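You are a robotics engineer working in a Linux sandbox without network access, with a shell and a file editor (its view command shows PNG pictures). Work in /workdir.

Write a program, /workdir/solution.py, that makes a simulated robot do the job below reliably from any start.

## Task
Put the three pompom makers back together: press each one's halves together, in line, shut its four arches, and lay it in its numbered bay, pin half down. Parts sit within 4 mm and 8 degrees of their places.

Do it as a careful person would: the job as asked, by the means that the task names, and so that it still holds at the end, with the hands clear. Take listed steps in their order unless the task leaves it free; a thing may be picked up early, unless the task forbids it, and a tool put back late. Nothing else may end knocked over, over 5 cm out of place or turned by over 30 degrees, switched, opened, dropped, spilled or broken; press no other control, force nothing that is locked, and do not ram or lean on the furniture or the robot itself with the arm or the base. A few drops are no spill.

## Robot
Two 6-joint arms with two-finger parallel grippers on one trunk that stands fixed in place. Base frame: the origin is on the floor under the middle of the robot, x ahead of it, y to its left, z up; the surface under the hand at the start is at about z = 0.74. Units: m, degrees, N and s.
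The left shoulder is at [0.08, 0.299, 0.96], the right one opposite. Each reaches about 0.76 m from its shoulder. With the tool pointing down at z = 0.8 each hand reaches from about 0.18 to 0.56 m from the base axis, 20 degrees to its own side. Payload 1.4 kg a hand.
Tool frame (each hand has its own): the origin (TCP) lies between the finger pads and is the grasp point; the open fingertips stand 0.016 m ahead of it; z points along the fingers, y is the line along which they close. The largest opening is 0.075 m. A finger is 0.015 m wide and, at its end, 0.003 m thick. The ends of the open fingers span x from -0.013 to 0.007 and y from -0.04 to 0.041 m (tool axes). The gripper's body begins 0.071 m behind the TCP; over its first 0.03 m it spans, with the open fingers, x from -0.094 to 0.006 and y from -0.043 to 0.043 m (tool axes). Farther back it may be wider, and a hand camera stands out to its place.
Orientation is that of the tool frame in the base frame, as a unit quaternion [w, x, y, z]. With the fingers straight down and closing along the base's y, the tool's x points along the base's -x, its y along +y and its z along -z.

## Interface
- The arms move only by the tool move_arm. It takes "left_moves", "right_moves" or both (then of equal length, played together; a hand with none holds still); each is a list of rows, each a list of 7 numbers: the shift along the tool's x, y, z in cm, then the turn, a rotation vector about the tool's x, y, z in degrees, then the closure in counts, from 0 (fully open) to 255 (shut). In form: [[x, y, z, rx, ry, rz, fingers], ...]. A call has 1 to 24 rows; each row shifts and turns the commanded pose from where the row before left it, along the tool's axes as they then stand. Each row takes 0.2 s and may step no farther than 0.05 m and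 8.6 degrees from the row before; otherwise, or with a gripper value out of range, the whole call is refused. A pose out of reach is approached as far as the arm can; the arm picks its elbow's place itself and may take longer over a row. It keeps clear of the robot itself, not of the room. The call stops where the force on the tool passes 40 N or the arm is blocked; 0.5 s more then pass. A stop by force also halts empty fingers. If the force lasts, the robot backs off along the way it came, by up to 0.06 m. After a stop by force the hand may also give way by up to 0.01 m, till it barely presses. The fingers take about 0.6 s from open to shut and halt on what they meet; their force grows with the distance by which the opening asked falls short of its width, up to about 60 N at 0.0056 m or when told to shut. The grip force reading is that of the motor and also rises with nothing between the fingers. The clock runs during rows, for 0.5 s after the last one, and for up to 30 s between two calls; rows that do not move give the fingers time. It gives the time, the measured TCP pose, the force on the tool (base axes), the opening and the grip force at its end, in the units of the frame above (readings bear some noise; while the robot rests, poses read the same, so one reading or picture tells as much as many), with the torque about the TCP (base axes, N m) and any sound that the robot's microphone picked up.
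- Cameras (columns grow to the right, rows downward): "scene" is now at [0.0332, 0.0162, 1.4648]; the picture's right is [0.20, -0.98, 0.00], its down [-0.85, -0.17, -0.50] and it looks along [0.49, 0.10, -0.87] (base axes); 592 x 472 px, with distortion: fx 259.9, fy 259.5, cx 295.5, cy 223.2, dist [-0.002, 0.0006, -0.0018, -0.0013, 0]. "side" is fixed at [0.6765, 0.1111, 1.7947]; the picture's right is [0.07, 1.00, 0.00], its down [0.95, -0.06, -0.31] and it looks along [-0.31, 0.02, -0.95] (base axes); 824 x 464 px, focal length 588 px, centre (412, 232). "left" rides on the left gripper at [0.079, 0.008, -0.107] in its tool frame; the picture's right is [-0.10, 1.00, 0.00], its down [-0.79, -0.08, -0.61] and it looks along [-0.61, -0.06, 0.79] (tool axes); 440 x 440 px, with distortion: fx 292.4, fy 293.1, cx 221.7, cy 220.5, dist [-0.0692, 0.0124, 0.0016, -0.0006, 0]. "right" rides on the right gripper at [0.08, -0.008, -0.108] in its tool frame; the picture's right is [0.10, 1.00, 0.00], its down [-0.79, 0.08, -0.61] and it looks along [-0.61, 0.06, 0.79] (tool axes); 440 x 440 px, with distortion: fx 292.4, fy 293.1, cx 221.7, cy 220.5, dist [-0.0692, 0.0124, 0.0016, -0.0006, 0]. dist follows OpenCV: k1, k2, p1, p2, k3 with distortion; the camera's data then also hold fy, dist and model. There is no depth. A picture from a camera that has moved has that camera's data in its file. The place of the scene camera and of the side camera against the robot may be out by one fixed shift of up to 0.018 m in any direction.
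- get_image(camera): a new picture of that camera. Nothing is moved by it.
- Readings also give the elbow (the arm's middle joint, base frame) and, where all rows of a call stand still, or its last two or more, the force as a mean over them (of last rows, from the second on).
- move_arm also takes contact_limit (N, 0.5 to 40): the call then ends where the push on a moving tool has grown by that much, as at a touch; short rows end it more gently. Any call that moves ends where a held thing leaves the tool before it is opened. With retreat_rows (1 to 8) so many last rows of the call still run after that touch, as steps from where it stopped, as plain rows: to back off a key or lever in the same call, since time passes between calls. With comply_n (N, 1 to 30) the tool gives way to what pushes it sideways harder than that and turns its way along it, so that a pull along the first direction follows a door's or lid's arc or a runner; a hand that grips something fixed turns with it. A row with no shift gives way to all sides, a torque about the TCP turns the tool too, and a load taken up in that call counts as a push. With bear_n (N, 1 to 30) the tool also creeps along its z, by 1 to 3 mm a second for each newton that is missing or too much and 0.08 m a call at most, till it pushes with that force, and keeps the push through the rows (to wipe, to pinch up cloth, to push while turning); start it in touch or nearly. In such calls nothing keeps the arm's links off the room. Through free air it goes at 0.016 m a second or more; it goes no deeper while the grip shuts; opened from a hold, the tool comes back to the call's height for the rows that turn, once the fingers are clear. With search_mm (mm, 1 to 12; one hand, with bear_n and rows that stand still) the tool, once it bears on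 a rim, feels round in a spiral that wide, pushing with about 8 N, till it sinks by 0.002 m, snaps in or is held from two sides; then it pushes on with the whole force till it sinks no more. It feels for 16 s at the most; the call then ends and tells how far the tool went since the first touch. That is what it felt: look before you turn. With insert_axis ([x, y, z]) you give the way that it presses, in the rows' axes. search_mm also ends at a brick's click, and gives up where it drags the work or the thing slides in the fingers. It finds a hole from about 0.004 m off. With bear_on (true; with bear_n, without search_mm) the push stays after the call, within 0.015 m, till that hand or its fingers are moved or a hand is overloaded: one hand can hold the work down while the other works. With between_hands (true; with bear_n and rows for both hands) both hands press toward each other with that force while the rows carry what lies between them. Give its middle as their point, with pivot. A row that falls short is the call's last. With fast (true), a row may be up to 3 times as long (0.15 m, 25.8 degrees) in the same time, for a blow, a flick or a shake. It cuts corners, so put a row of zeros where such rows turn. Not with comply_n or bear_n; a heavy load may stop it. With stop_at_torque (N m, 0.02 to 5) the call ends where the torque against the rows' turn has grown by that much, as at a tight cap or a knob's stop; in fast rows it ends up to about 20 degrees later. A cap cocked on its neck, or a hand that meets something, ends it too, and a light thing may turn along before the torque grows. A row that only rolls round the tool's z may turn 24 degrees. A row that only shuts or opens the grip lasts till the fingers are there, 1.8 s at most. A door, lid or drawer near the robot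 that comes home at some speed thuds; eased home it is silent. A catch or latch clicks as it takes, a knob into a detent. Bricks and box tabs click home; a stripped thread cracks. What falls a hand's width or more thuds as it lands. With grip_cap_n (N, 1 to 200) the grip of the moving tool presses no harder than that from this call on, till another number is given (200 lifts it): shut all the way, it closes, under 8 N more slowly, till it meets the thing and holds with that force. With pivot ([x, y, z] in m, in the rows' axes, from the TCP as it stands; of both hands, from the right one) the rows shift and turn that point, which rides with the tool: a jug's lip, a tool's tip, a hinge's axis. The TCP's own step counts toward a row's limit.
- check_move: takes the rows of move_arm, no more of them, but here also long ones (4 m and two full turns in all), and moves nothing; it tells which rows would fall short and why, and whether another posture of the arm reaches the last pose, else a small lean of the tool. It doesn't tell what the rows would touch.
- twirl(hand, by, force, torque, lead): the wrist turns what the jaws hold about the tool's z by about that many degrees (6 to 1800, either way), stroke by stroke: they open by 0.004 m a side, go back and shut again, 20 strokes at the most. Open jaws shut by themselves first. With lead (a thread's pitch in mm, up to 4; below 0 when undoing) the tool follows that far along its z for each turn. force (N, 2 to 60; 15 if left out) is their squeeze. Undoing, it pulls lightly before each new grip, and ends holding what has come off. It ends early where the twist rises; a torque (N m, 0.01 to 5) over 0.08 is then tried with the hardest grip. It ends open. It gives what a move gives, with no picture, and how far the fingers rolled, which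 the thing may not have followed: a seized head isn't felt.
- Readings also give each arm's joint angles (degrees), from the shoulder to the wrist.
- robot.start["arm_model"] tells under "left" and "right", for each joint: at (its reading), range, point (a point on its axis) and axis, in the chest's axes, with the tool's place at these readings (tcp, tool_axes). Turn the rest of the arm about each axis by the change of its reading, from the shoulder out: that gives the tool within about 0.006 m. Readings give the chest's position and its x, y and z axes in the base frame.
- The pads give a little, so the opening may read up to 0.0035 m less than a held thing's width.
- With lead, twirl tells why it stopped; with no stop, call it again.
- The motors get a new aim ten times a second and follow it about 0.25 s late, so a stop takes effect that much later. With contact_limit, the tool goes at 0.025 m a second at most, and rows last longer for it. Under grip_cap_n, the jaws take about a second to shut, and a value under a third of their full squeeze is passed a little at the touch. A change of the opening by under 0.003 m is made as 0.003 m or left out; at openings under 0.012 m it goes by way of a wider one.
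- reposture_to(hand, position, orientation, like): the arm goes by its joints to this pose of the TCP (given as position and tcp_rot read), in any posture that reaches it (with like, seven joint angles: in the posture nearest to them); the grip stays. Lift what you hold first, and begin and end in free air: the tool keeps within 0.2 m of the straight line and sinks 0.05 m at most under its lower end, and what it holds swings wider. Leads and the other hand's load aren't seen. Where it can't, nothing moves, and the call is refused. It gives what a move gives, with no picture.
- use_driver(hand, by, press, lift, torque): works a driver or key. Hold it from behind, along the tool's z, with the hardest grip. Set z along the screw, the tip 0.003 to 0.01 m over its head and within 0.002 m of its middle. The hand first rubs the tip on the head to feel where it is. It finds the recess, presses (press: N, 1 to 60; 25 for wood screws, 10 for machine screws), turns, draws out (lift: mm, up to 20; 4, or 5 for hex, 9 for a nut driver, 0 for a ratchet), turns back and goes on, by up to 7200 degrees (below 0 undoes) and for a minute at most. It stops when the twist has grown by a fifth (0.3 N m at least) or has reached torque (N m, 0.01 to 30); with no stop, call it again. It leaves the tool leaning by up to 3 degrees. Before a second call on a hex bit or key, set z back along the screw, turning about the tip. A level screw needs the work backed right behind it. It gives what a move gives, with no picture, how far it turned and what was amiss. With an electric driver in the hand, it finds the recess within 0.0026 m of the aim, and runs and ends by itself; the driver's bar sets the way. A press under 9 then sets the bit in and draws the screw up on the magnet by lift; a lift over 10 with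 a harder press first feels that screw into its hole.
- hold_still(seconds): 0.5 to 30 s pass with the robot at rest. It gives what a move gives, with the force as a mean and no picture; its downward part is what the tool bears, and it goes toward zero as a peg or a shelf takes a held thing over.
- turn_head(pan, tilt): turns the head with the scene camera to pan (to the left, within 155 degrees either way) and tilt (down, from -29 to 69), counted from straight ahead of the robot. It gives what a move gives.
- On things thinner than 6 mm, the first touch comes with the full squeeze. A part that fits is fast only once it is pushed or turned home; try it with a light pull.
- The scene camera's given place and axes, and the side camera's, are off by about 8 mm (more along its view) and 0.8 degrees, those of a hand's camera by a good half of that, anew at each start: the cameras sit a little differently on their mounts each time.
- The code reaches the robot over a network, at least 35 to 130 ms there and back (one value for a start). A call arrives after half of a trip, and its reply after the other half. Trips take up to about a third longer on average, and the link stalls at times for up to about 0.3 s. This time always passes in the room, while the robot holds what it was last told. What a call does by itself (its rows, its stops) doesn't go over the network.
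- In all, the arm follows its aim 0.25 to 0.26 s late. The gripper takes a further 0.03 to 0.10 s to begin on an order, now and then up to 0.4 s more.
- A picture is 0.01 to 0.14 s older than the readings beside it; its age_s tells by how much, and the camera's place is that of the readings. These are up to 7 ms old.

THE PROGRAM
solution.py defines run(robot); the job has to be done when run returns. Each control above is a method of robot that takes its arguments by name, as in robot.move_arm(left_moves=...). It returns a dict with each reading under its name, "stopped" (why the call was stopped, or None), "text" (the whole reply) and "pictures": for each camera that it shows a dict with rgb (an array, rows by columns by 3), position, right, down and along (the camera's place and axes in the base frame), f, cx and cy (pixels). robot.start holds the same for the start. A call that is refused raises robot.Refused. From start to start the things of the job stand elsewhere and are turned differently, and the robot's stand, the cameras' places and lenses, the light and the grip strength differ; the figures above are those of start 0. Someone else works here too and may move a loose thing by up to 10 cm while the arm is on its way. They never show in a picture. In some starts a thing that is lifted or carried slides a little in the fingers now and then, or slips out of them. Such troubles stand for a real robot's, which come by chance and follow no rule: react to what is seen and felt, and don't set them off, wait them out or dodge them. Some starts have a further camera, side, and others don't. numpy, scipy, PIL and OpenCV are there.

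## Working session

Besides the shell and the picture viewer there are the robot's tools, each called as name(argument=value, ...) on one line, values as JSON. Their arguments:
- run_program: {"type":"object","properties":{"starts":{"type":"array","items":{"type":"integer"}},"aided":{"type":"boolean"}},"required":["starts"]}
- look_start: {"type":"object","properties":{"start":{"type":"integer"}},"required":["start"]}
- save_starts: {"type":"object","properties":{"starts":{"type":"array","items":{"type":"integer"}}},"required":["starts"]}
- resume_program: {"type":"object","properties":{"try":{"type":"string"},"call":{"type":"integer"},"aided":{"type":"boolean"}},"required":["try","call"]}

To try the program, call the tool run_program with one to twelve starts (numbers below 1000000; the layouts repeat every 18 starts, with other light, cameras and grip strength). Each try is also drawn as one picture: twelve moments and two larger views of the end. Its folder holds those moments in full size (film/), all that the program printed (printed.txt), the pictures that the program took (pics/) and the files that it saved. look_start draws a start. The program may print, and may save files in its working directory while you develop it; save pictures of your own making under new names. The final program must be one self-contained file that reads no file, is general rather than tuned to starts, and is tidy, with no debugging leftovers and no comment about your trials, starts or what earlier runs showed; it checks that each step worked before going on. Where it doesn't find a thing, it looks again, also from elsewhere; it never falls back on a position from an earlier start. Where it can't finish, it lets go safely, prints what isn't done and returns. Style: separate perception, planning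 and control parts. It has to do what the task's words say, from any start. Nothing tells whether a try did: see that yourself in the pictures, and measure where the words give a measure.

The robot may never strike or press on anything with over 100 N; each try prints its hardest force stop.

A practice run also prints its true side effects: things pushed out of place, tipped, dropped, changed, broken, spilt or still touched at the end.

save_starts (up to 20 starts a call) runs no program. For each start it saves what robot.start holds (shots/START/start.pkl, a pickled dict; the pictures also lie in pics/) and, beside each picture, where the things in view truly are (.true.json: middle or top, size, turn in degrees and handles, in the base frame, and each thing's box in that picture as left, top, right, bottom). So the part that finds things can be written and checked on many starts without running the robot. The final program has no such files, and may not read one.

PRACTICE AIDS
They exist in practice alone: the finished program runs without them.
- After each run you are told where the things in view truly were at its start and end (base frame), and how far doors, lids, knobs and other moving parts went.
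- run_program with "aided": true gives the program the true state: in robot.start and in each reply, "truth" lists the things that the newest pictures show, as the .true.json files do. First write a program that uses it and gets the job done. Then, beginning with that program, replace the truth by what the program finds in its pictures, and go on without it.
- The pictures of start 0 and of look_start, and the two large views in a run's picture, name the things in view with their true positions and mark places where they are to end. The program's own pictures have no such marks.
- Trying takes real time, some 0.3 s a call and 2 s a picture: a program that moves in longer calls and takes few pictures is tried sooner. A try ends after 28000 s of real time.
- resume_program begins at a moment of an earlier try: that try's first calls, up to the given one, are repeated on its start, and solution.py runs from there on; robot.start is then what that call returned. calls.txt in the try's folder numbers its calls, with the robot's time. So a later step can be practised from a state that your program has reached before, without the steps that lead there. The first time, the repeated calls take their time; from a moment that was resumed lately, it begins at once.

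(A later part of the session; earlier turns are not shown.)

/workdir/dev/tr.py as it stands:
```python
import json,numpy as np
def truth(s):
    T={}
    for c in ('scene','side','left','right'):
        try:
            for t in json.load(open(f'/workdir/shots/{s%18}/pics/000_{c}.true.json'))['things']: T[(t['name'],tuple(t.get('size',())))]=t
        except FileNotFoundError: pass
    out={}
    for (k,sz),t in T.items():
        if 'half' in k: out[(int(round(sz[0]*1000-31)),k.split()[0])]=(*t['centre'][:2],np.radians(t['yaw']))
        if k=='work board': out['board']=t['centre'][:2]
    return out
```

```bash
cd /workdir; cat src/2_fit.py src/3_find.py
```

```text
# =============================================================================================
# Perception: fitting shapes to a picture
# =============================================================================================

OPPONENT = np.float32([[0.33, 0.33, 0.33], [1, 0, -1], [-0.5, 1, -0.5]])
COARSE_TO_FINE = ((6, 6), (3, 6), (2, 4), (1, 10))        # pixel size, iterations
NEAR_TO_FINE = ((3, 4), (2, 3), (1, 10))


def blur(image, sigma):
    return cv2.GaussianBlur(image, (0, 0), sigma)


def camera_pose(picture):
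    u, _, v = np.linalg.svd(np.array([picture["right"], picture["down"], picture["along"]], float).T)
    return pose(picture["position"], u @ v)


class View:
    """An undistorted picture with its camera and the pixels that are of use."""

    def __init__(self, picture, camera):
        self.camera = camera
        self.focal = np.array([picture["f"], picture.get("fy", picture["f"])])
        self.centre = np.array([picture["cx"], picture["cy"]])
        lens = np.array([[self.focal[0], 0, self.centre[0]], [0, self.focal[1], self.centre[1]], [0, 0, 1]])
        self.size = np.array(picture["rgb"].shape[1::-1])
        maps = cv2.initUndistortRectifyMap(lens, np.array(picture.get("dist", [0] * 5), float), None, lens,
                                           tuple(self.size), cv2.CV_32FC1)
        self.image = cv2.remap(np.float32(picture["rgb"]), *maps, cv2.INTER_CUBIC, None, cv2.BORDER_REPLICATE).clip(0, 255)
        self.usable = cv2.remap(np.ones(self.image.shape[:2], np.float32), *maps, cv2.INTER_NEAREST)
        self.fingers = []

    def project(self, points):
        local = apply(inverse(self.camera), points)
        depth = np.maximum(local[..., 2:], 1e-3)
        return local[..., :2] / depth * self.focal + self.centre, depth[..., 0]

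    def hide(self, corners):
        """Leaves out whatever lies behind the convex solid with these corners."""
        steps = np.linspace(0, 1, 6)[:, None, None, None]
        pixels, depth = self.project((corners[:, None] * steps + corners * (1 - steps)).reshape(-1, 3))
        if (depth > 0.015).sum() > 2:
            cv2.fillConvexPoly(self.usable, cv2.convexHull(np.int32(pixels[depth > 0.015])), 0)


def rasterise(pixels, depth, width, height):
    """Index of the nearest triangle (-1 for none) and its inverse depth at each pixel."""
    def spans(first, count):
        return np.arange(count.sum()) - np.repeat(np.cumsum(count) - count - first, count)

    def safe(divisor):
        return np.where(np.abs(divisor) < 1e-9, 1e-9, divisor)

    def whole(values, limit):
        return np.clip(np.ceil(values), 0, limit).astype(int)

    top = whole(pixels[..., 1].min(1), height)
    rows = whole(pixels[..., 1].max(1), height) - top
    face, y = np.repeat(np.arange(len(pixels)), rows), spans(top, rows)
    a = pixels[face]
    b = np.roll(a, 1, 1)
    along = (y[:, None] - a[..., 1]) / safe(b[..., 1] - a[..., 1])
    crossing, x = (along >= 0) & (along <= 1), a[..., 0] + along * (b[..., 0] - a[..., 0])
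    left = whole(np.where(crossing, x, 1e9).min(1), width)
    count = np.maximum(whole(np.where(crossing, x, -1e9).max(1), width) - left, 0)
    corners = np.dstack([pixels, 1 / depth])
    normal = np.cross(corners[:, 1] - corners[:, 0], corners[:, 2] - corners[:, 0])
    slope = -normal[:, :2] / safe(normal[:, 2:])
    offset = corners[:, 0, 2] - (slope * pixels[:, 0]).sum(1)
    x = spans(left, count)
    nearness = np.repeat(offset[face] + slope[face, 1] * y, count) + np.repeat(slope[face, 0], count) * x
    keys = (np.clip(nearness, 0, 1e3) * 1e5).astype(np.int64) << 16 | np.repeat(face + 1, count)
    buffer = np.zeros(width * height, np.int64)
    np.maximum.at(buffer, np.repeat(y * width, count) + x, keys)
    buffer = buffer.reshape(height, width)
    return (buffer & 65535) - 1, (buffer >> 16) * 1e-5


class Patch:
    """The part of a view around some bodies, at a given pixel size."""

    def __init__(self, view, bodies, scale):
        pixels, depth = view.project(np.concatenate([body.faces()[:, 0] for body in bodies]))
        pixels, margin = pixels[depth > 0.02], 10 + 4 * scale
        if not len(pixels):
            raise Setback("the thing is behind the camera")
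        self.view, self.scale = view, scale
        self.corner = np.clip(pixels.min(0) - margin, 0, view.size).astype(int)
        self.width, self.height = (np.clip(pixels.max(0) + margin, 0, view.size).astype(int) - self.corner) // scale
        if min(self.width, self.height) < 4:
            raise Setback("the thing is out of view")
        window = np.s_[self.corner[1]:self.corner[1] + self.height * scale, self.corner[0]:self.corner[0] + self.width * scale]
        self.image = blur(self.shrink(view.image[window]), 0.55 if scale == 1 else 0.9)
        self.usable = self.shrink(view.usable[window])
        self.softness = 0.8 if scale == 1 else 1.0

    def shrink(self, image):
        return cv2.resize(image, (self.width, self.height), interpolation=cv2.INTER_AREA)


class Rendering:
    """Bodies drawn into a patch at twice its resolution, in the colours that the patch shows there."""

    def __init__(self, patch, bodies):
        self.patch, self.bodies = patch, bodies
        self._draw()
        self._paint()

    def _draw(self):
        patch, view = self.patch, self.patch.view
        faces = np.concatenate([body.faces() for body in self.bodies])
        normals = np.cross(faces[:, 1] - faces[:, 0], faces[:, 2] - faces[:, 0])
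        pixels, depth = view.project(faces)
        facing = np.flatnonzero(((normals * (faces[:, 0] - view.camera[:3, 3])).sum(1) < -1e-14) & (depth.min(1) > 0.02))
        samples = (pixels[facing] - patch.corner + 0.5) * 2 / patch.scale - 0.5
        ids, self.nearness = rasterise(samples, depth[facing], 2 * patch.width, 2 * patch.height)
        shown = np.bincount(ids.ravel() + 1, minlength=len(facing) + 1)[1:] > 0
        if shown.sum() < 10:
            raise Setback("the thing is out of view")
        self.ids = np.r_[0, np.cumsum(shown)][ids + 1]
        shown = facing[shown]
        self.centres = faces[shown].mean(1)
        self.normals = normals[shown] / np.linalg.norm(normals[shown], axis=1)[:, None]
        self.owner = np.repeat(np.arange(len(self.bodies)), [len(body.mesh.faces) for body in self.bodies])[shown]
        self.material = np.concatenate([body.mesh.material for body in self.bodies])[shown]
        self.link = np.concatenate([body.mesh.link for body in self.bodies])[shown]

    def _paint(self):
        """Faces of one material that lie near each other and face the same way share their colour."""
        patch, fine = self.patch, self.patch.scale == 1
        cover = blur(patch.shrink(np.float32(self.ids > 0)), patch.softness)
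        bare, reach = ((cover < 0.04) * patch.usable)[..., None], 2.0 if fine else 5.0
        self.background = ((blur(patch.image * bare, reach) + 0.003 * blur(patch.image * bare, 10) + 1e-6 * patch.image.mean((0, 1)))
                           / (blur(bare, reach) + 0.003 * blur(bare, 10) + 1e-6)[..., None])
        rows, columns = np.nonzero(self.ids)
        face, pixel = self.ids[rows, columns] - 1, rows // 2 * patch.width + columns // 2
        gather = sparse.csr_matrix((patch.usable.ravel()[pixel] + np.float32(1e-4), (face, pixel)),
                                   shape=(len(self.centres), patch.width * patch.height))
        traits = np.float32(np.c_[self.normals / (0.3 if fine else 0.8), (self.centres - self.centres.mean(0)) / (0.015 if fine else 0.06)])
        kinds = self.material + 8 * self.owner
        share = []
        for kind in np.unique(kinds):
            own = np.flatnonzero(kinds == kind)
            norm = (traits[own] ** 2).sum(1) / 2
            likeness = np.exp(traits[own] @ traits[own].T - norm[:, None] - norm) + 1e-4
            share.append((own, likeness / (likeness @ np.asarray(gather[own].sum(1)))))
        self.colours, residual = np.zeros((len(self.centres) + 1, 3), np.float32), patch.image
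        for _ in range(3):
            sums = gather @ residual.reshape(-1, 3)
            for own, weights in share:
                self.colours[own + 1] = (self.colours[own + 1] + weights @ sums[own]).clip(0, 255)
            self.image = blur(patch.shrink(self.colours[self.ids]), patch.softness) + (1 - cover)[..., None] * self.background
            residual = patch.image - self.image

    def zone(self, owners, material=None):
        """How far each usable pixel is covered by these bodies."""
        chosen = np.isin(self.owner, owners) & (True if material is None else self.material == material)
        return self.patch.shrink(np.float32(np.r_[False, chosen][self.ids])) * self.patch.usable

    def sensitivity(self, count):
        """Change of each pixel's opponent colours with each freedom of the first bodies."""
        patch, view = self.patch, self.patch.view
        rates = []
        for index, body in enumerate(self.bodies[:count]):
            rates.append(body.motion(self.centres, self.link) * (self.owner == index)[:, None, None])
        rates = np.concatenate(rates, 1) @ view.camera[:3, :3]
        local = apply(inverse(view.camera), self.centres)[:, None]
        flow = np.float32((rates[..., :2] - rates[..., 2:] * local[..., :2] / local[..., 2:]) / local[..., 2:] * view.focal / patch.scale)
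        total = 0
        for axis, (down, right) in enumerate(((0, 1), (1, 0))):
            y, x = np.nonzero(self.ids[:2 * patch.height - down, :2 * patch.width - right] != self.ids[down:, right:])
            a, b, behind = self.ids[y, x], self.ids[y + down, x + right], self.background[y // 2, x // 2]
            step = np.where(a[:, None] > 0, self.colours[a], behind) - np.where(b[:, None] > 0, self.colours[b], behind)
            front = np.where(self.nearness[y, x] > self.nearness[y + down, x + right], a, b) - 1
            change = flow[front, :, axis, None] * (step @ OPPONENT.T)[:, None] / 4
            pixel = np.r_[y // 2 * patch.width + x // 2, (y + down) // 2 * patch.width + (x + right) // 2]
            spread = sparse.csr_matrix((np.ones(len(pixel), np.float32), (pixel, np.tile(np.arange(len(a)), 2))),
                                       shape=(patch.width * patch.height, len(a)))
            total = total + spread @ change.reshape(len(a), flow.shape[1] * 3)
        total = blur(total.reshape(patch.height, patch.width, -1), patch.softness)
        return total.reshape(patch.width * patch.height, -1, 3), flow

    def agreement(self, owner):
        """Share of the picture's fine structure around a body that the rendering explains, and the pixels that took part."""
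        near = (blur(self.zone([owner]), 1.5) > 0.08) & (blur(self.patch.usable, 1.5) > 0.9)
        seen, drawn = (((image - blur(image, 2.5)) @ OPPONENT.T)[near] for image in (blur(self.patch.image, 0.7), blur(self.image, 0.7)))
        return float((seen * drawn).sum() / np.sqrt((seen ** 2).sum() * (drawn ** 2).sum() + 1e-9)), int(near.sum())


@dataclass
class Fit:
    body: Body
    covariance: np.ndarray
    agreement: float
    pixels: int


def freedom(body, shift_by=0.015, turn_by=0.08, swing_by=0.2):
    return np.r_[[shift_by] * 3, [turn_by] * 3, [swing_by] * len(body.angles)]


def fit_bodies(view, guesses, still=(), stages=COARSE_TO_FINE, freedoms=None):
    """Moves the guessed bodies, as far as their freedoms allow, till their rendering matches the view."""
    freedoms = freedoms or [freedom(body) for body in guesses]
    stiffness, ends = np.concatenate(freedoms) ** -2.0, np.cumsum([len(f) for f in freedoms])
    bodies = list(guesses)
    for scale, iterations in stages:
        patch = Patch(view, bodies, scale)
        for _ in range(iterations):
            drawn = Rendering(patch, bodies + list(still) + view.fingers)
            slopes, flow = drawn.sensitivity(len(bodies))
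            residual = (patch.image - drawn.image) @ OPPONENT.T
            if scale == 1:
                residual -= 0.8 * blur(residual, 4)
            active = np.flatnonzero(blur(drawn.zone(range(len(bodies))), 1.3) * patch.usable > 0.02)
            if len(active) < 20:
                raise Setback("the thing is hidden")
            gain = 1 / (blur(np.maximum(patch.image, drawn.image).mean(2), 2).ravel()[active] + 40)
            misfit = ((residual.reshape(-1, 3)[active] * gain[:, None]) ** 2).sum(1)
            noise = np.percentile(misfit, 75) + 1e-6
            weight = gain * np.sqrt(patch.usable.ravel()[active] / (1 + misfit / (noise * (6 if scale == 1 else 20))) / (10 * noise))
            rows = np.float64(slopes[active] * weight[:, None, None]).transpose(1, 0, 2).reshape(len(stiffness), -1)
            strayed = np.concatenate([body.change_from(guess) for body, guess in zip(bodies, guesses)])
            covariance = np.linalg.inv(rows @ rows.T + np.diag(stiffness))
            step = 1.4 * covariance @ (rows @ (residual.reshape(-1, 3)[active] * weight[:, None]).ravel() - stiffness * strayed)
            bodies = [body.changed(change) for body, change in zip(bodies, np.split(step, ends))]
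            moved = np.linalg.norm(np.einsum("fpa,p->fa", flow, step), axis=1)[drawn.owner < len(bodies)]
            if np.sqrt(np.mean(moved ** 2)) < (0.03 if scale == 1 else 0.06):
                break
    return [Fit(body, covariance[end - len(free):end, end - len(free):end], *drawn.agreement(index))
            for index, (body, free, end) in enumerate(zip(bodies, freedoms, ends))]


# =============================================================================================
# Perception: finding things by their colour and outline
# =============================================================================================

CELL = 2 * MM
YAW_STEP = 5 * DEG
ARCH_COLOUR = {38: "white", 48: "teal", 58: "blue"}


def ramp(values, start, end):
    return np.clip((values - start) / (end - start), 0, 1).astype(np.float32)


def stencil(outlines, yaw, reach):
    """The area of these flat polygons, turned by yaw, on a grid of cells around their origin."""
    cells = int(reach / CELL)
    mask = np.zeros((2 * cells + 1, 2 * cells + 1), np.uint8)
    for outline in (outlines @ rotation((0, 0, yaw))[:2, :2].T / CELL + cells)[..., ::-1]:
        cv2.fillConvexPoly(mask, np.int32(outline * 16), 1, shift=4)
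    return mask


def contrast_kernel(mask):
    """Mean inside the mask less the mean in a band around it."""
    away = cv2.distanceTransform(1 - mask, cv2.DIST_L2, 3)
    band = (away > 1.5) & (away < 6)
    return np.float32(mask / mask.sum() - band / band.sum())


@lru_cache(None)
def part_kernels(size):
    """Kernels for the hub at each yaw and for an arch, about its hinge, at each direction."""
    mesh = part_mesh(size, "pin")
    upward = np.cross(mesh.faces[:, 1] - mesh.faces[:, 0], mesh.faces[:, 2] - mesh.faces[:, 0])[:, 2] > 1e-10
    hub, arch = mesh.faces[upward & (mesh.link == 0), :, :2], mesh.faces[upward & (mesh.link == 1), :, :2] - mesh.hinges[0, :2]
    reach = hinge_reach(size)
    return ([contrast_kernel(stencil(hub, yaw, reach + 0.02)) for yaw in np.arange(0, np.pi, YAW_STEP)],
            [contrast_kernel(stencil(arch, yaw, 2 * reach + 0.025)) for yaw in np.arange(0, 2 * np.pi, YAW_STEP)])


def rectangle(x, y, half_x, half_y):
    return np.array([[[x - half_x, y - half_y], [x + half_x, y - half_y], [x + half_x, y + half_y], [x - half_x, y + half_y]]])


class TopView:
    """A view laid flat at the height of the parts, as evidence for each colour."""

    def __init__(self, view, low, high, height=BOARD_TOP + 0.012):
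        self.low = np.array(low, float)
        xs, ys = (np.arange(a, b, CELL) for a, b in zip(low, high))
        self.points = np.stack(np.meshgrid(xs, ys, [height], indexing="ij"), -1)[:, :, 0]
        pixels, depth = view.project(self.points)
        pixels = np.float32(pixels.clip(-9, 9999))
        softened = blur(view.image, max(0.3, 0.4 * CELL * view.focal[0] / max(np.median(depth), 0.1)))
        colour = cv2.remap(softened, pixels, None, cv2.INTER_LINEAR) + 8
        self.seen = cv2.remap(view.usable, pixels, None, cv2.INTER_NEAREST) * (depth > 0.02)
        self.colours = self._classify(np.log(colour))

    def _classify(self, log):
        """Colours are judged against the brown board around them, so the light does not matter."""
        traits = np.dstack([log[..., 1] - log[..., 0], log[..., 2] - log[..., 1], log.mean(2)])
        brown = (self.seen > 0) & (traits[..., 0] < -0.1) & (traits[..., 1] < -0.05)
        if brown.sum() < 200:
            raise Setback("the board is not in view")
        usual = np.median(traits[brown], 0)
        bare = np.float32(brown & (np.abs(traits - usual) < (0.11, 0.11, 0.7)).all(2))
        green, blue, light = np.moveaxis(traits - (blur(traits * bare[..., None], 12) + 0.02 * usual) / (blur(bare, 12) + 0.02)[..., None], 2, 0)
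        colours = {"blue": ramp(blue, 0.35, 0.7), "wood": ramp(-blue, 0.05, 0.18)}
        colours["teal"] = ramp(green, 0.4, 0.75) * (1 - colours["blue"])
        plain = ramp(green + blue, 0.12, 0.32) * (1 - colours["blue"]) * (1 - colours["teal"])
        colours["white"], colours["grey"] = plain * ramp(light, -0.05, 0.3), plain * ramp(light, 0.3, 0.05)
        return {name: np.float32(evidence * self.seen) for name, evidence in colours.items()}

    def _response(self, colour, kernel):
        return cv2.filter2D(self.colours[colour], -1, kernel, borderType=cv2.BORDER_CONSTANT)

    def _peaks(self, score, count):
        score = score.copy()
        for _ in range(count):
            cell = np.unravel_index(np.argmax(score), score.shape)
            yield float(score[cell]), cell
            cv2.circle(score, (int(cell[1]), int(cell[0])), int(0.04 / CELL), -9, -1)

    def find_parts(self, size, count=1, openings=(WIDE_OPEN,), allowed=True):
        """The best places for a half or maker: (score, x, y, yaw, arch angles)."""
        hubs, arches = part_kernels(size)
        margin = int(hinge_reach(size) / CELL) + 2
        arches = [np.pad(self._response(ARCH_COLOUR[size], kernel), margin) for kernel in arches]
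        rows, columns = self.seen.shape

        def swings(index, end, cells=np.s_[:, :]):
            row, column = np.rint(polar(hinge_reach(size) / CELL, index * YAW_STEP + end * np.pi)).astype(int) + margin
            directions = np.rint(index + (np.array(openings) + end * np.pi) / YAW_STEP).astype(int) % len(arches)
            return np.array([arches[d][row:row + rows, column:column + columns][cells] for d in directions])

        scores = []
        for index, kernel in enumerate(hubs):
            first, second = swings(index, 0).max(0), swings(index, 1).max(0)
            scores.append((self._response("grey", kernel) + first + second + np.minimum(first, second)) / 4)
        found = []
        for score, cell in self._peaks(np.where(allowed, np.max(scores, 0), -9), count):
            index = int(np.argmax([layer[cell] for layer in scores]))
            angles = [openings[np.argmax(swings(index, end, cell))] for end in (0, 1)]
            found.append((score, *self.points[cell][:2], index * YAW_STEP, angles))
        return found

    def find_holder(self):
        """The best place for the holder, by its wood and its three labels: (score, x, y, yaw)."""
        shapes = [("wood", rectangle(0, 0, 0.069, 0.107), 1 / 2)]
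        shapes += [(ARCH_COLOUR[size], rectangle(-0.0565, BAY_PLACE[size][1], 0.009, 0.018), 1 / 6) for size in SIZES]
        best = []
        for yaw in np.arange(-np.pi, np.pi, YAW_STEP):
            score = sum(weight * self._response(colour, contrast_kernel(stencil(outline, yaw, 0.145))) for colour, outline, weight in shapes)
            (score, cell), = self._peaks(score, 1)
            best.append((score, *self.points[cell][:2], yaw))
        return max(best)
```

```bash
cd /workdir; cat src/4_calib.py src/5_control.py
```

```text
# =============================================================================================
# Calibration: where the hands and their cameras truly are
# =============================================================================================

MOVING_JOINTS = [0, 1, 3, 4, 5, 6]
EASY_POSTURE = np.array([0, 20, 90, 60, 90, 0]) * DEG


class ArmModel:
    """Kinematics of one arm, as read and as corrected by the errors estimated so far."""

    OFFSETS, GAINS, BASE, CAMERA = slice(0, 6), slice(6, 12), slice(12, 18), slice(18, 24)
    SPREAD = np.r_[np.array([1.5, 2, 2, 4, 2.5, 2.5]) * DEG, [0.002, 0.008, 0.008, 0.01, 0.005, 0.003],
                   [0.015] * 3, [0.5 * DEG] * 3, [0.005] * 3, [0.5 * DEG] * 3]

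    def __init__(self, start, side):
        model = start["arm_model"][side]
        chest = pose(start["chest position"], np.array(start["chest axes"]).T)
        self.rest = np.array(model["at"])[MOVING_JOINTS] * DEG
        self.limits = np.array(model["range"])[MOVING_JOINTS] * DEG
        self.points = apply(chest, np.array(model["point"])[MOVING_JOINTS])
        self.axes = np.array(model["axis"])[MOVING_JOINTS] @ chest[:3, :3].T
        self.axes /= np.linalg.norm(self.axes, axis=1)[:, None]
        self.tool_at_rest = chest @ pose(model["tcp"], Rotation.from_matrix(np.array(model["tool_axes"]).T).as_matrix())
        self.errors = np.zeros(len(self.SPREAD))
        self.given_mount = np.eye(4)

    def forward(self, joints, true=True):
        """Pose of the tool and its rates of change with the joints."""
        errors = self.errors * true
        chain = displaced(pose(self.points[0]), errors[self.BASE]) @ pose(-self.points[0])
        swings = joints - self.rest + errors[self.OFFSETS] + errors[self.GAINS] * (joints - EASY_POSTURE)
        axes, points = np.empty((6, 3)), np.empty((6, 3))
        for i, (axis, point) in enumerate(zip(self.axes, self.points)):
            axes[i], points[i] = chain[:3, :3] @ axis, apply(chain, point)
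            swing = rotation(axis * swings[i])
            chain = chain @ pose(point - swing @ point, swing)
        tool = chain @ self.tool_at_rest
        return tool, np.r_[np.cross(axes, tool[:3, 3] - points).T, axes.T]

    def tool(self, joints, true=True):
        return self.forward(joints, true)[0]

    def solve(self, goal, seed, true=True):
        """Joints for a tool pose, or None where it is out of reach."""
        joints = np.array(seed, float)
        for _ in range(25):
            tool, rates = self.forward(joints, true)
            error = difference(tool, goal)
            if np.abs(error).max() < 2e-5:
                return joints
            step = np.linalg.solve(rates.T @ rates + 1e-5 * np.eye(6), rates.T @ error)
            joints = np.clip(joints + step * min(1, 0.5 / np.abs(step).max()), *self.limits.T)
        return None

    def bearing(self, point):
        """Direction from the shoulder to a point, seen from above."""
        return np.arctan2(*(np.asarray(point)[:2] - self.points[0, :2])[::-1])

    def reach(self, goal, spare=3 * DEG):
        """Joints for a tool pose that the arm reaches with this much ease, or None."""
        joints = self.solve(goal, EASY_POSTURE + np.eye(6)[0] * self.axes[0, 2] * self.bearing(goal[:3, 3]))
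        return joints if joints is not None and self.ease(joints) > spare else None

    def ease(self, joints):
        """How far the joints are from their limits and the elbow from stretched."""
        return min(np.min(joints - self.limits[:, 0]), np.min(self.limits[:, 1] - joints), (joints[2] - 25 * DEG) / 2)

    def mount(self):
        return displaced(self.given_mount, self.errors[self.CAMERA])

    def camera(self, joints):
        return self.tool(joints) @ self.mount()

    def sensitivity(self, joints, point):
        """How a point fixed to the camera shifts and turns with each error."""
        def about(centre):
            return np.block([[np.eye(3), np.cross(np.eye(3), point - centre).T], [np.zeros((3, 3)), np.eye(3)]])

        tool, rates = self.forward(joints)
        rates = about(tool[:3, 3]) @ rates
        return np.c_[rates, rates * (joints - EASY_POSTURE), about(self.points[0]),
                     about(apply(tool, self.mount()[:3, 3])) @ np.kron(np.eye(2), tool[:3, :3])]


class Calibration:
    """Kalman filter over both arms' errors and the poses of things that lie still on the board."""

    PLAY = np.r_[1.2 * MM, 1.2 * MM, 0.7 * MM, [0.4 * DEG] * 3]
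    LYING = np.array([0.05, 0.05, 0.5 * MM, 0.25 * DEG, 0.25 * DEG, 0.5])
    GATE = 25

    def __init__(self, arms):
        self.arms, self.landmarks = list(arms), {}
        self.covariance = np.diag(np.tile(ArmModel.SPREAD, len(self.arms)) ** 2)

    def _arm_slot(self, arm):
        return self.arms.index(arm) * len(arm.SPREAD) + np.arange(len(arm.SPREAD))

    def _landmark_slot(self, name):
        return len(self.arms) * len(ArmModel.SPREAD) + 6 * list(self.landmarks).index(name) + np.arange(6)

    def forget(self, name):
        if name in self.landmarks:
            slot = self._landmark_slot(name)
            self.covariance = np.delete(np.delete(self.covariance, slot, 0), slot, 1)
            del self.landmarks[name]

    def _update(self, measure, noise):
        """Iterated update; measure() gives the misfit and its rates of change with the state."""
        errors, landmarks = [arm.errors for arm in self.arms], dict(self.landmarks)

        def settle(change):
            for arm, before in zip(self.arms, errors):
                arm.errors = before + change[self._arm_slot(arm)]
            for name, before in landmarks.items():
                self.landmarks[name] = displaced(before, change[self._landmark_slot(name)])

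        change = np.zeros(len(self.covariance))
        for _ in range(3):
            misfit, rates = measure()
            surprise = misfit - rates @ change
            weight = np.linalg.inv(rates @ self.covariance @ rates.T + noise)
            gain = self.covariance @ rates.T @ weight
            change = -gain @ surprise
            settle(change)
        if surprise @ weight @ surprise > self.GATE:
            settle(0 * change)
            return False
        self.covariance = self.covariance - gain @ rates @ self.covariance
        self.covariance = (self.covariance + self.covariance.T) / 2
        return True

    def see_fingers(self, arm, tip_in_camera):
        """Takes in where the camera sees the point between the fingertips."""
        def measure():
            mount = arm.mount()
            rates = np.zeros((3, len(self.covariance)))
            rates[:, self._arm_slot(arm)[arm.CAMERA]] = np.c_[np.eye(3), np.cross(np.eye(3), mount[:3, :3] @ tip_in_camera).T]
            return apply(mount, tip_in_camera) - (0, 0, TIP), rates

        return self._update(measure, np.eye(3) * (0.4 * MM) ** 2)

    def see_lying(self, arm, joints, name, in_camera, covariance, height):
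        """Takes in a sighting of a thing that should lie level with its origin at this height; gives its pose."""
        def measure():
            seen = arm.camera(joints) @ in_camera
            rates = np.zeros((6, len(self.covariance)))
            rates[:, self._arm_slot(arm)] = arm.sensitivity(joints, seen[:3, 3])
            rates[:, self._landmark_slot(name)] = -np.eye(6)
            return difference(self.landmarks[name], seen), rates

        slot = self._arm_slot(arm)
        self.covariance[slot, slot] += (0.01 * arm.SPREAD) ** 2
        noise = 2 * covariance[:6, :6] + np.diag(self.PLAY ** 2)
        if name not in self.landmarks or not self._update(measure, noise):
            self.forget(name)
            seen = arm.camera(joints) @ in_camera
            self.landmarks[name] = level(*seen[:2, 3], height, yaw_of(seen))
            self.covariance = np.pad(self.covariance, (0, 6))
            self.covariance[-6:, -6:] = np.diag(self.LYING ** 2)
            if not self._update(measure, noise):
                self.forget(name)
        return arm.camera(joints) @ in_camera


# =============================================================================================
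# Control: one arm with its gripper and camera
# =============================================================================================

SIDES = {"left": 1, "right": -1}
GRIPPER_BODY = np.r_[box_corners((7,), (-100, 100), (-47, -80)), box_corners((-40,), (-100, 100), (-77, -80))]
HAND_HULLS = (np.r_[box_corners((-6, 9), (-4, 4), (16,)), box_corners((-52, 11), (-20, 20), (-50,))],
              np.r_[box_corners((-52, 11), (-20, 20), (-50,)), box_corners((-95, 11), (-50, 50), (-75, -200))],
              box_corners((0, 100), (-30, 30), (-90, -140)))


class Hand:
    """Brings the tool to true poses in spite of soft joints and friction."""

    FRICTION = np.array([0.27, 0.7, 0.43, 0.4, 0.33, 0.42]) * DEG       # how far each joint trails its command
    STIFFNESS = np.array([80, 80, 80, 10, 10, 10])                      # N m per radian
    STILL = 0.05 * DEG
    NUDGING = [2, 3, 4]                                                 # joints with short levers

    def __init__(self, robot, side):
        self.robot, self.side, self.sign = robot, side, SIDES[side]
        self.arm = ArmModel(robot.start, side)
        self.arm.given_mount = inverse(self.arm.tool(self.arm.rest, False)) @ camera_pose(robot.start["pictures"][side])
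        self.joints, self.lead = self.arm.rest, np.zeros(6)
        self.closure, self.partner = 0, None
        self._read(robot.start)

    @property
    def pose(self):
        return self.arm.tool(self.joints)

    def _read(self, reply):
        """Takes the joint readings, refined by the position reading."""
        def reading(name):
            return np.array(reply[f"{self.side}_{name}"])

        joints = reading("joint angles")[MOVING_JOINTS] * DEG
        tool, rates = self.arm.forward(joints, False)
        joints += np.linalg.pinv(rates[:3]) @ (reading("position") - tool[:3, 3])
        self.lead, self.joints = self.lead - (joints - self.joints), joints
        self.gap, self.force = float(reading("finger_gap")), reading("contact_force")

    def _send(self, commands, **options):
        """Commands these joint angles, row by row; gives the reason of a stop, or None."""
        for first in range(0, len(commands), 24):
            part = [self.joints + self.lead, *commands[first:first + 24]]
            poses = [self.arm.tool(joints, False) for joints in part]
            steps = [inverse(a) @ b for a, b in zip(poses, poses[1:])]
            rows = [np.r_[step[:3, 3] * 100, rotation_vector(step) / DEG].tolist() + [self.closure] for step in steps]
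            reply = self.robot.move_arm(**{self.side + "_moves": rows}, **options)
            self.lead = part[-1] - self.joints
            self._read(reply)
            self.partner._read(reply)
            self.heard = reply["text"].partition("heard:")[2].partition("\n")[0]
            if reply["stopped"]:
                self.lead = np.zeros(6)
                return reply["stopped"]
        return None

    def _track(self, goals, step):
        """Joint angles along straight lines through the goals."""
        track, here = [self.joints], self.pose
        for goal in goals:
            change = difference(here, goal)
            count = int(max(np.linalg.norm(change[:3]) / step, np.linalg.norm(change[3:]) / (6 * DEG))) + 1
            for share in np.arange(1, count + 1) / count:
                track.append(self.arm.solve(displaced(here, change * share), track[-1]))
                if track[-1] is None:
                    raise Setback(f"the {self.side} hand cannot reach")
            here = goal
        return track

    def _drive(self, track, touching=False, **options):
        """Follows the track, leading each joint that has to move by its friction."""
        lead, commands, anchor = np.clip(self.lead, -self.FRICTION / 2, self.FRICTION / 2), [], track[0]
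        for joints in track[1:]:
            moving = np.abs(joints - anchor) > self.STILL
            lead = np.where(moving, self.FRICTION * np.clip((joints - anchor) / (2 * self.STILL), -1, 1), lead)
            anchor = np.where(moving, joints, anchor)
            commands.append(joints + lead)
        stopped = self._send(commands, **options)
        if not touching and not stopped:
            trust = np.interp(np.abs(self.joints - track[0]) / DEG, (0.1, 0.2, 2, 10), (0, 0.3, 0.3, 0.8))
            self.lead = np.clip(self.lead + trust * (lead - self.lead), -1.25 * self.FRICTION, 1.25 * self.FRICTION)
        return stopped

    def move(self, *goals, step=0.02, **options):
        """Moves along straight lines; gives the reason of a stop, or None."""
        return self._drive(self._track(goals, step), **options)

    def nudge(self, goal, within=1 * MM, slack=1.0, tries=6):
        """Corrects a small error of position; in height, slack times as much will do."""
        for _ in range(tries):
            tool, rates = self.arm.forward(self.joints)
            error = (goal - tool)[:3, 3]
            if abs(error[2]) < slack * within and np.linalg.norm(error[:2]) < within:
                return
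            weight = np.array([1, 1, 1 / slack])
            joints = self.joints.copy()
            joints[self.NUDGING] += np.linalg.lstsq(np.r_[rates[:3, self.NUDGING] * weight[:, None], 0.02 * np.eye(3)],
                                                    np.r_[0.85 * error * weight, 0, 0, 0])[0]
            self._drive([self.joints, joints])

    def swing_to(self, target):
        """Goes to these joint angles, the tool's point on a straight line where the arm allows."""
        start, end = self.pose, self.arm.tool(target)
        count = int(max(distance(start, end) / 0.03, np.abs(target - self.joints).sum() / (9 * DEG),
                        np.linalg.norm(difference(start, end)[3:]) / (5 * DEG))) + 1
        shares = np.r_[np.arange(count), count - 0.5, count - 0.15, count] / count
        between = [self.joints + (target - self.joints) * share for share in shares]
        straight = [self.arm.solve(pose(start[:3, 3] + (end - start)[:3, 3] * share, self.arm.tool(joints)[:3, :3]), joints)
                    for share, joints in zip(shares, between)]
        return self._drive(between if any(joints is None for joints in straight) else straight)

    def push(self, force, point=(0, 0, TIP), rows=4):
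        """Winds the soft joints up so that this point of the tool bears on what it touches with a force."""
        tool, rates = self.arm.forward(self.joints)
        lead = rates.T @ np.r_[force, np.cross(tool[:3, :3] @ point, force)] / self.STIFFNESS
        return self._send([self.joints + self.lead + (lead - self.lead) * share for share in np.arange(1, rows + 1) / rows])

    def open(self, gap=MAX_GAP):
        self.closure = round(255 * (1 - min(gap / MAX_GAP, 1)))
        self._send([self.joints + self.lead])

    def shut(self, force):
        self.closure = 255
        self._send([self.joints + self.lead] * 3, grip_cap_n=force)

    def view(self, picture=None):
        """A new picture, with both hands' bodies left out."""
        picture = picture or self.robot.get_image(camera=self.side)["pictures"][self.side]
        view = View(picture, self.arm.camera(self.joints))
        view.hide(apply(self.pose, GRIPPER_BODY))
        view.fingers = [Body(finger_mesh(self.gap), self.pose)]
        return view
```

```bash
cd /workdir; cat dev/dv.py dev/x3.py dev/x5.py
```

```text
"""Development helpers (not part of the solution)."""
import os,sys,pickle,time
os.environ.setdefault('OMP_NUM_THREADS','1'); os.environ.setdefault('OPENBLAS_NUM_THREADS','1')
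import numpy as np, cv2
import pom
from pom import *
np.set_printoptions(precision=2, suppress=True, linewidth=170)
class Rec:
    def __init__(s,robot,verbose=False):
        s._r=robot; s.start=robot.start; s.Refused=robot.Refused; s.n=0; s.last=robot.start; s.truth={}; s.f=open('calls_full.txt','w'); s.note(robot.start)
    def note(s,rep):
        if isinstance(rep,dict):
            for t in rep.get('truth',None) or []:
                k=t['name']+(str(int(round(t['size'][0]*1000-31))) if 'half' in t['name'] else '')
                s.truth[k]=t
    def __getattr__(s,name):
        f=getattr(s._r,name)
        def call(**kw):
            rep=f(**kw); s.n+=1; s.note(rep)
            if name!='get_image': s.last=rep
            o={k:(len(v) if k.endswith('moves') else v) for k,v in kw.items()}
            txt=rep.get('text','')
            s.f.write(f"#{s.n} {name} {o} stopped={rep.get('stopped')}\n   {txt if name!='get_image' else ''}\n"); s.f.flush()
            if rep.get('stopped'): print('  !! call',s.n,'stopped:',rep['stopped'])
            return rep
        return call
def fmt(p):
    return f"({p[0,3]*1e3:.1f},{p[1,3]*1e3:.1f},{(p[2,3]-BOARD_TOP)*1e3:.1f} yaw {yaw_of(p)/DEG:.1f} tilt {min(tilt_of(p),np.pi-tilt_of(p))/DEG:.1f})"
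def fd(d): return f"[{d[0]*1e3:.1f} {d[1]*1e3:.1f} {d[2]*1e3:.1f} | {d[3]/DEG:.1f} {d[4]/DEG:.1f} {d[5]/DEG:.1f}]"
def overlay(view,bodies,name):
    im=view.image.copy()*(0.6+0.4*view.usable[...,None]); im=cv2.resize(im,None,fx=2,fy=2,interpolation=cv2.INTER_CUBIC).clip(0,255)
    faces=np.concatenate([b.faces() for b in bodies]); lab=np.concatenate([b.mesh.link+10*i+1 for i,b in enumerate(bodies)])
    px,dep=view.project(faces); ok=dep.min(1)>0.02
    ids,_=rasterise((px[ok]+0.5)*2-0.5,dep[ok],im.shape[1],im.shape[0]); L=np.r_[lab[ok],0][ids]
    e=(L!=np.roll(L,1,0))|(L!=np.roll(L,1,1)); im[e]=0.4*im[e]+0.6*np.array((255,255,0))
    cv2.imwrite(name,np.uint8(im)[::-1,::-1,::-1])
class _P(pickle.Pickler):
    def persistent_id(s,o): return 'robot' if isinstance(o,Rec) else None
def save_state(name,rec,state):
    with open(name+'.state','wb') as f: _P(f).dump((rec.n,state))
    print('== state',name,'at call',rec.n)
def load_state(path,rec):
    class U(pickle.Unpickler):
        def persistent_load(s,i): return rec
    n,state=U(open(path,'rb')).load(); rec.n=n
    return state
COL={38:'white',48:'teal',58:'blue'}
def true_half(tr,size,kind):
    lv='lower' if kind=='pin' else 'upper'; t=tr[f'{kind} half{size}']
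    pv=[tr[f'{COL[size]} {w} {lv} arch']['pivot'] for w in ('first','second')]
    c=np.mean([t['centre'][:2],pv[0][:2],pv[1][:2]],0); z=t['centre'][2]+(0.003 if kind=='pin' else -0.008)
    return np.r_[c,z],t['yaw']
def true_rel(tr,size):
    a,ya=true_half(tr,size,'pin'); b,yb=true_half(tr,size,'socket')
    return np.r_[(b-a)*1e3,(yb-ya+90)%180-90]
from dv import *
from tr import truth
PAD=np.array([1.5,0,9.5])*MM
def pad_at(point,axes): return pose(point,axes[:3,:3])@shift(*-PAD)
def calibrate_fingers(cal,h,pic):
    v=h.view(pic); f=v.fingers[0]; v.fingers=[]
    fit,=fit_bodies(v,[f],freedoms=[freedom(f,.006,.3*DEG)])
    cal.see_fingers(h.arm,apply(inverse(v.camera)@fit.body.pose,(0,0,TIP)))
def aim(h,target,axes,rng,ahead=0.045):
    m=h.arm.mount(); d=np.array([-0.004,0,TIP+ahead])-m[:3,3]; d/=np.linalg.norm(d)
    return pose(np.array(target)-axes[:3,:3]@(m[:3,3]+d*rng),axes[:3,:3])
def goto(h,goal):
    q=h.arm.reach(goal,0)
    if q is None: raise Setback('reach '+fmt(goal))
    h.swing_to(q)
def up(p,dz): return shift(z=dz)@p
def see(cal,h,name,guess,height,wide=False,held=None):
    v=h.view(); gs=[guess]; fr=[freedom(guess,0.03 if wide else 0.015)]
    if held is not None: gs.append(held.at(h.pose@held.pose)); fr.append(freedom(held,0.003,0.06,0.05))
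    fits=fit_bodies(v,gs,stages=((10,6),)+COARSE_TO_FINE if wide else COARSE_TO_FINE,freedoms=fr); fit=fits[0]
    overlay(v,[f.body for f in fits]+v.fingers,f'o{h.robot.n:03d}.jpg')
    p=cal.see_lying(h.arm,h.joints,name,inverse(v.camera)@fit.body.pose,fit.covariance,height)
    print(h.robot.n,h.side[0],name,'agr',round(fit.agreement,2),'moved',fd(difference(guess.pose,fit.body.pose)),'->',fmt(p),(fit.body.angles/DEG).round(),name in cal.landmarks)
    if held is not None:
        q=h.arm.mount()@inverse(v.camera)@fits[1].body.pose
        print('     held agr',round(fits[1].agreement,2),'moved',fd(difference(gs[1].pose,fits[1].body.pose)),'rel',fd(difference(p,h.pose@q)),'sd',np.sqrt(np.diag(fit.covariance))[:3]*1e3,np.sqrt(np.diag(fits[1].covariance))[:3]*1e3)
        return fit.body.at(p),fits[1].body.at(q)
    return fit.body.at(p)
def see_held(h,held):
    v=h.view(); g=held.at(h.pose@held.pose)
    fit,=fit_bodies(v,[g],freedoms=[freedom(g,0.005,0.12,0.1)])
    overlay(v,[fit.body]+v.fingers,f'o{h.robot.n:03d}.jpg')
    print(h.robot.n,h.side[0],'held agr',round(fit.agreement,2),'moved',fd(difference(g.pose,fit.body.pose)),(fit.body.angles/DEG).round(),'gap',h.gap)
    return fit.body.at(inverse(h.pose)@fit.body.pose)
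def park(h): goto(h,shift(0.22,0.46*h.sign,0.95)@tool_down(h.sign*0.6))
def pick(cal,h,name,body,height,grip,opening,force):
    goto(h,body.pose@grip@shift(z=-0.09)); body=see(cal,h,name,body,height,wide=True)
    h.move(body.pose@grip@shift(z=-0.035)); body=see(cal,h,name,body,height)
    h.open(opening); g=body.pose@grip
    h.move(g@shift(z=-0.012),step=0.01); h.nudge(g@shift(z=-0.012),1*MM,2)
    h.move(g,step=0.004); e=difference(g,h.pose); h.nudge(g,1.2*MM); print('   at grip',fd(e),fd(difference(g,h.pose)),h.force)
    h.shut(force); cal.forget(name)
    held=body.at(inverse(h.pose)@body.pose)
    h.move(up(h.pose,0.04),step=0.01)
    return see_held(h,held)
def startup(robot):
    L,R=Hand(robot,'left'),Hand(robot,'right'); L.partner,R.partner=R,L; cal=Calibration([L.arm,R.arm])
    for h in (L,R): calibrate_fingers(cal,h,robot.start['pictures'][h.side])
    holder=Body(holder_mesh(),level(0.53,0.067,BOARD_TOP,0))
    park(L)
    for h in (R,L):
        for yaw,rng in ((0,0.32),(-35,0.25),(35,0.23)):
            b=h.arm.bearing(holder.pose[:3,3])
            for pitch in (0,10,20,30):
                g=aim(h,holder.pose[:3,3]+(-0.01,0,0.02),tool_down(b+yaw*DEG,pitch*DEG),rng,0.07)
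                if h.arm.reach(g) is not None: break
            goto(h,g)
            holder=see(cal,h,'holder',holder,BOARD_TOP,wide=True)
        park(h)
    return L,R,cal,holder
def run(robot):
    robot=Rec(robot); T=truth(0); size=48
    L,R,cal,holder=startup(robot)
    save_state('cal',robot,(L,R,cal,holder))
    x,y,yaw=T[size,'socket']; sock=Body(part_mesh(size,'socket'),level(x,y,BOARD_TOP,wrap(yaw-np.pi/2,np.pi)+np.pi/2),[WIDE_OPEN]*2)
    x,y,yaw=T[size,'pin']; pin=Body(part_mesh(size,'pin'),level(x,y,BOARD_TOP+HALF_HEIGHT,wrap(yaw,np.pi)),[WIDE_OPEN]*2)
    sock=pick(cal,R,'sock',sock,BOARD_TOP,pad_at((0,0,14.5*MM),tool_down(0,0)),disc_width(size)+0.016,40)
    goto(R,shift(0.33,-0.2,0.85)@tool_down(-0.3)); sock=see_held(R,sock)
    pin=pick(cal,L,'pin',pin,BOARD_TOP+HALF_HEIGHT,pad_at((0,0,-3.5*MM),tool_down(-45*DEG,0)),0.026,25)
    spot=level(0.35,0.05,BOARD_TOP+HALF_HEIGHT,-35*DEG)
    goto(L,up(spot@inverse(pin.pose),0.045)); pin=see_held(L,pin)
    g=spot@inverse(pin.pose); L.move(up(g,0.008),step=0.01); L.move(g,step=0.003); print('put',fd(difference(g,L.pose)),L.force)
    L.open(0.026); pin=pin.at(spot); L.move(up(g,0.05)); L.open(); pin=see(cal,L,'pin',pin,BOARD_TOP+HALF_HEIGHT); park(L)
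    save_state('placed',robot,(L,R,cal,holder,pin,sock))
    for dz,back in ((0.06,0.03),(0.035,0.0),(0.014,0),(0.013,0)):
        g=shift(z=dz)@levelled(pin.pose)@shift(x=-back)@inverse(sock.pose)
        if dz>0.05: goto(R,g)
        elif dz>0.0135: R.move(g,step=0.01)
        if dz<0.02: R.nudge(g,0.6*MM,2)
        pin,sock=see(cal,R,'pin',pin,BOARD_TOP+HALF_HEIGHT,held=sock)
    save_state('hover',robot,(L,R,cal,holder,pin,sock))
    for dz in (0.009,0.006,0.003,0,-0.003,-0.006,-0.01,-0.014,-0.018):
        g=shift(z=dz)@levelled(pin.pose)@inverse(sock.pose)
        R.move(g,step=0.003,touching=True); print(robot.n,dz,fd(difference(levelled(pin.pose),R.pose@sock.pose)),R.force,[l for l in robot.last['text'].split('\n') if 'ound' in l or 'click' in l])
        if dz in (0.006,0,-0.018): see(cal,R,'pin',pin,BOARD_TOP+HALF_HEIGHT,held=sock)
    R.move(up(R.pose,0.03),step=0.005)
    see_held(R,Body(part_mesh(size,'maker'),sock.pose,np.r_[pin.angles,sock.angles]))
    save_state('pressed',robot,(L,R,cal,holder,pin,sock))
from x3 import *
def extra(robot):
    return [l for l in robot.last['text'].split('\n') if not l.startswith(('left_','right_','chest','head','clock'))]
def pair(R,pin,sock,size):
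    v=R.view(); up_=sock.at(R.pose@sock.pose)
    fr=[np.r_[.004,.004,.0007,.005,.005,.01,.01,.01],np.r_[[.0005]*3,[.005]*3,.005,.005]]
    fits=fit_bodies(v,[pin,up_],stages=NEAR_TO_FINE,freedoms=fr)
    overlay(v,[f.body for f in fits]+v.fingers,f'o{R.robot.n:03d}.jpg')
    rel=difference(fits[0].body.pose,fits[1].body.pose)
    print(R.robot.n,'pair',fd(rel),[round(f.agreement,2) for f in fits],'true',true_rel(R.robot.truth,size))
    return fits[0].body.at(level(*fits[0].body.pose[:2,3],pin.pose[2,3],yaw_of(fits[0].body.pose))),rel
def join(robot,cal,R,pin,sock,size):
    def hov(dx,dy,dz,yaw=0): return shift(z=dz)@levelled(pin.pose)@shift(dx,dy)@turn(z=yaw*DEG)@inverse(sock.pose)
    goto(R,hov(0.02,-0.045,0.04))
    pin,sock=see(cal,R,'pin',pin,BOARD_TOP+HALF_HEIGHT,held=sock); pin=pin.at(levelled(pin.pose))
    R.move(hov(0,0,0.03),hov(0,0,0.015),step=0.01)
    for k in range(6):
        pin,rel=pair(R,pin,sock,size)
        if np.linalg.norm(rel[:2])<0.8*MM: break
        R.nudge(hov(0,0,0.013),0.5*MM,3)
    for dz in (0.006,0.0):
        R.move(hov(0,0,dz),step=0.002,touching=True); print(robot.n,dz,fd(difference(pin.pose,R.pose@sock.pose)),R.force,extra(robot))
        pin,rel=pair(R,pin,sock,size)
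    for f in (4,8,12,16,22,28):
        R._send([R.joints+R.lead]*6,bear_n=f); print(robot.n,f,fd(difference(pin.pose,R.pose@sock.pose)),R.force,extra(robot))
        if 'click' in robot.last['text']: break
    pin,rel=pair(R,pin,sock,size)
    return pin,sock
def run(robot):
    robot=Rec(robot); size=48
    L,R,cal,holder,pin,sock=load_state('/workdir/runs/012_start0/placed.state',robot)
    pin,sock=join(robot,cal,R,pin,sock,size)
    R.lead*=0
    for k in range(3):
        R.move(up(R.pose,0.015),step=0.005); print(fd(difference(pin.pose,R.pose@sock.pose)),R.force)
    m=see_held(R,Body(part_mesh(size,'maker'),sock.pose,np.r_[pin.angles,sock.angles])); print(true_rel(robot.truth,size))
    save_state('pressed',robot,(L,R,cal,holder,m))
```

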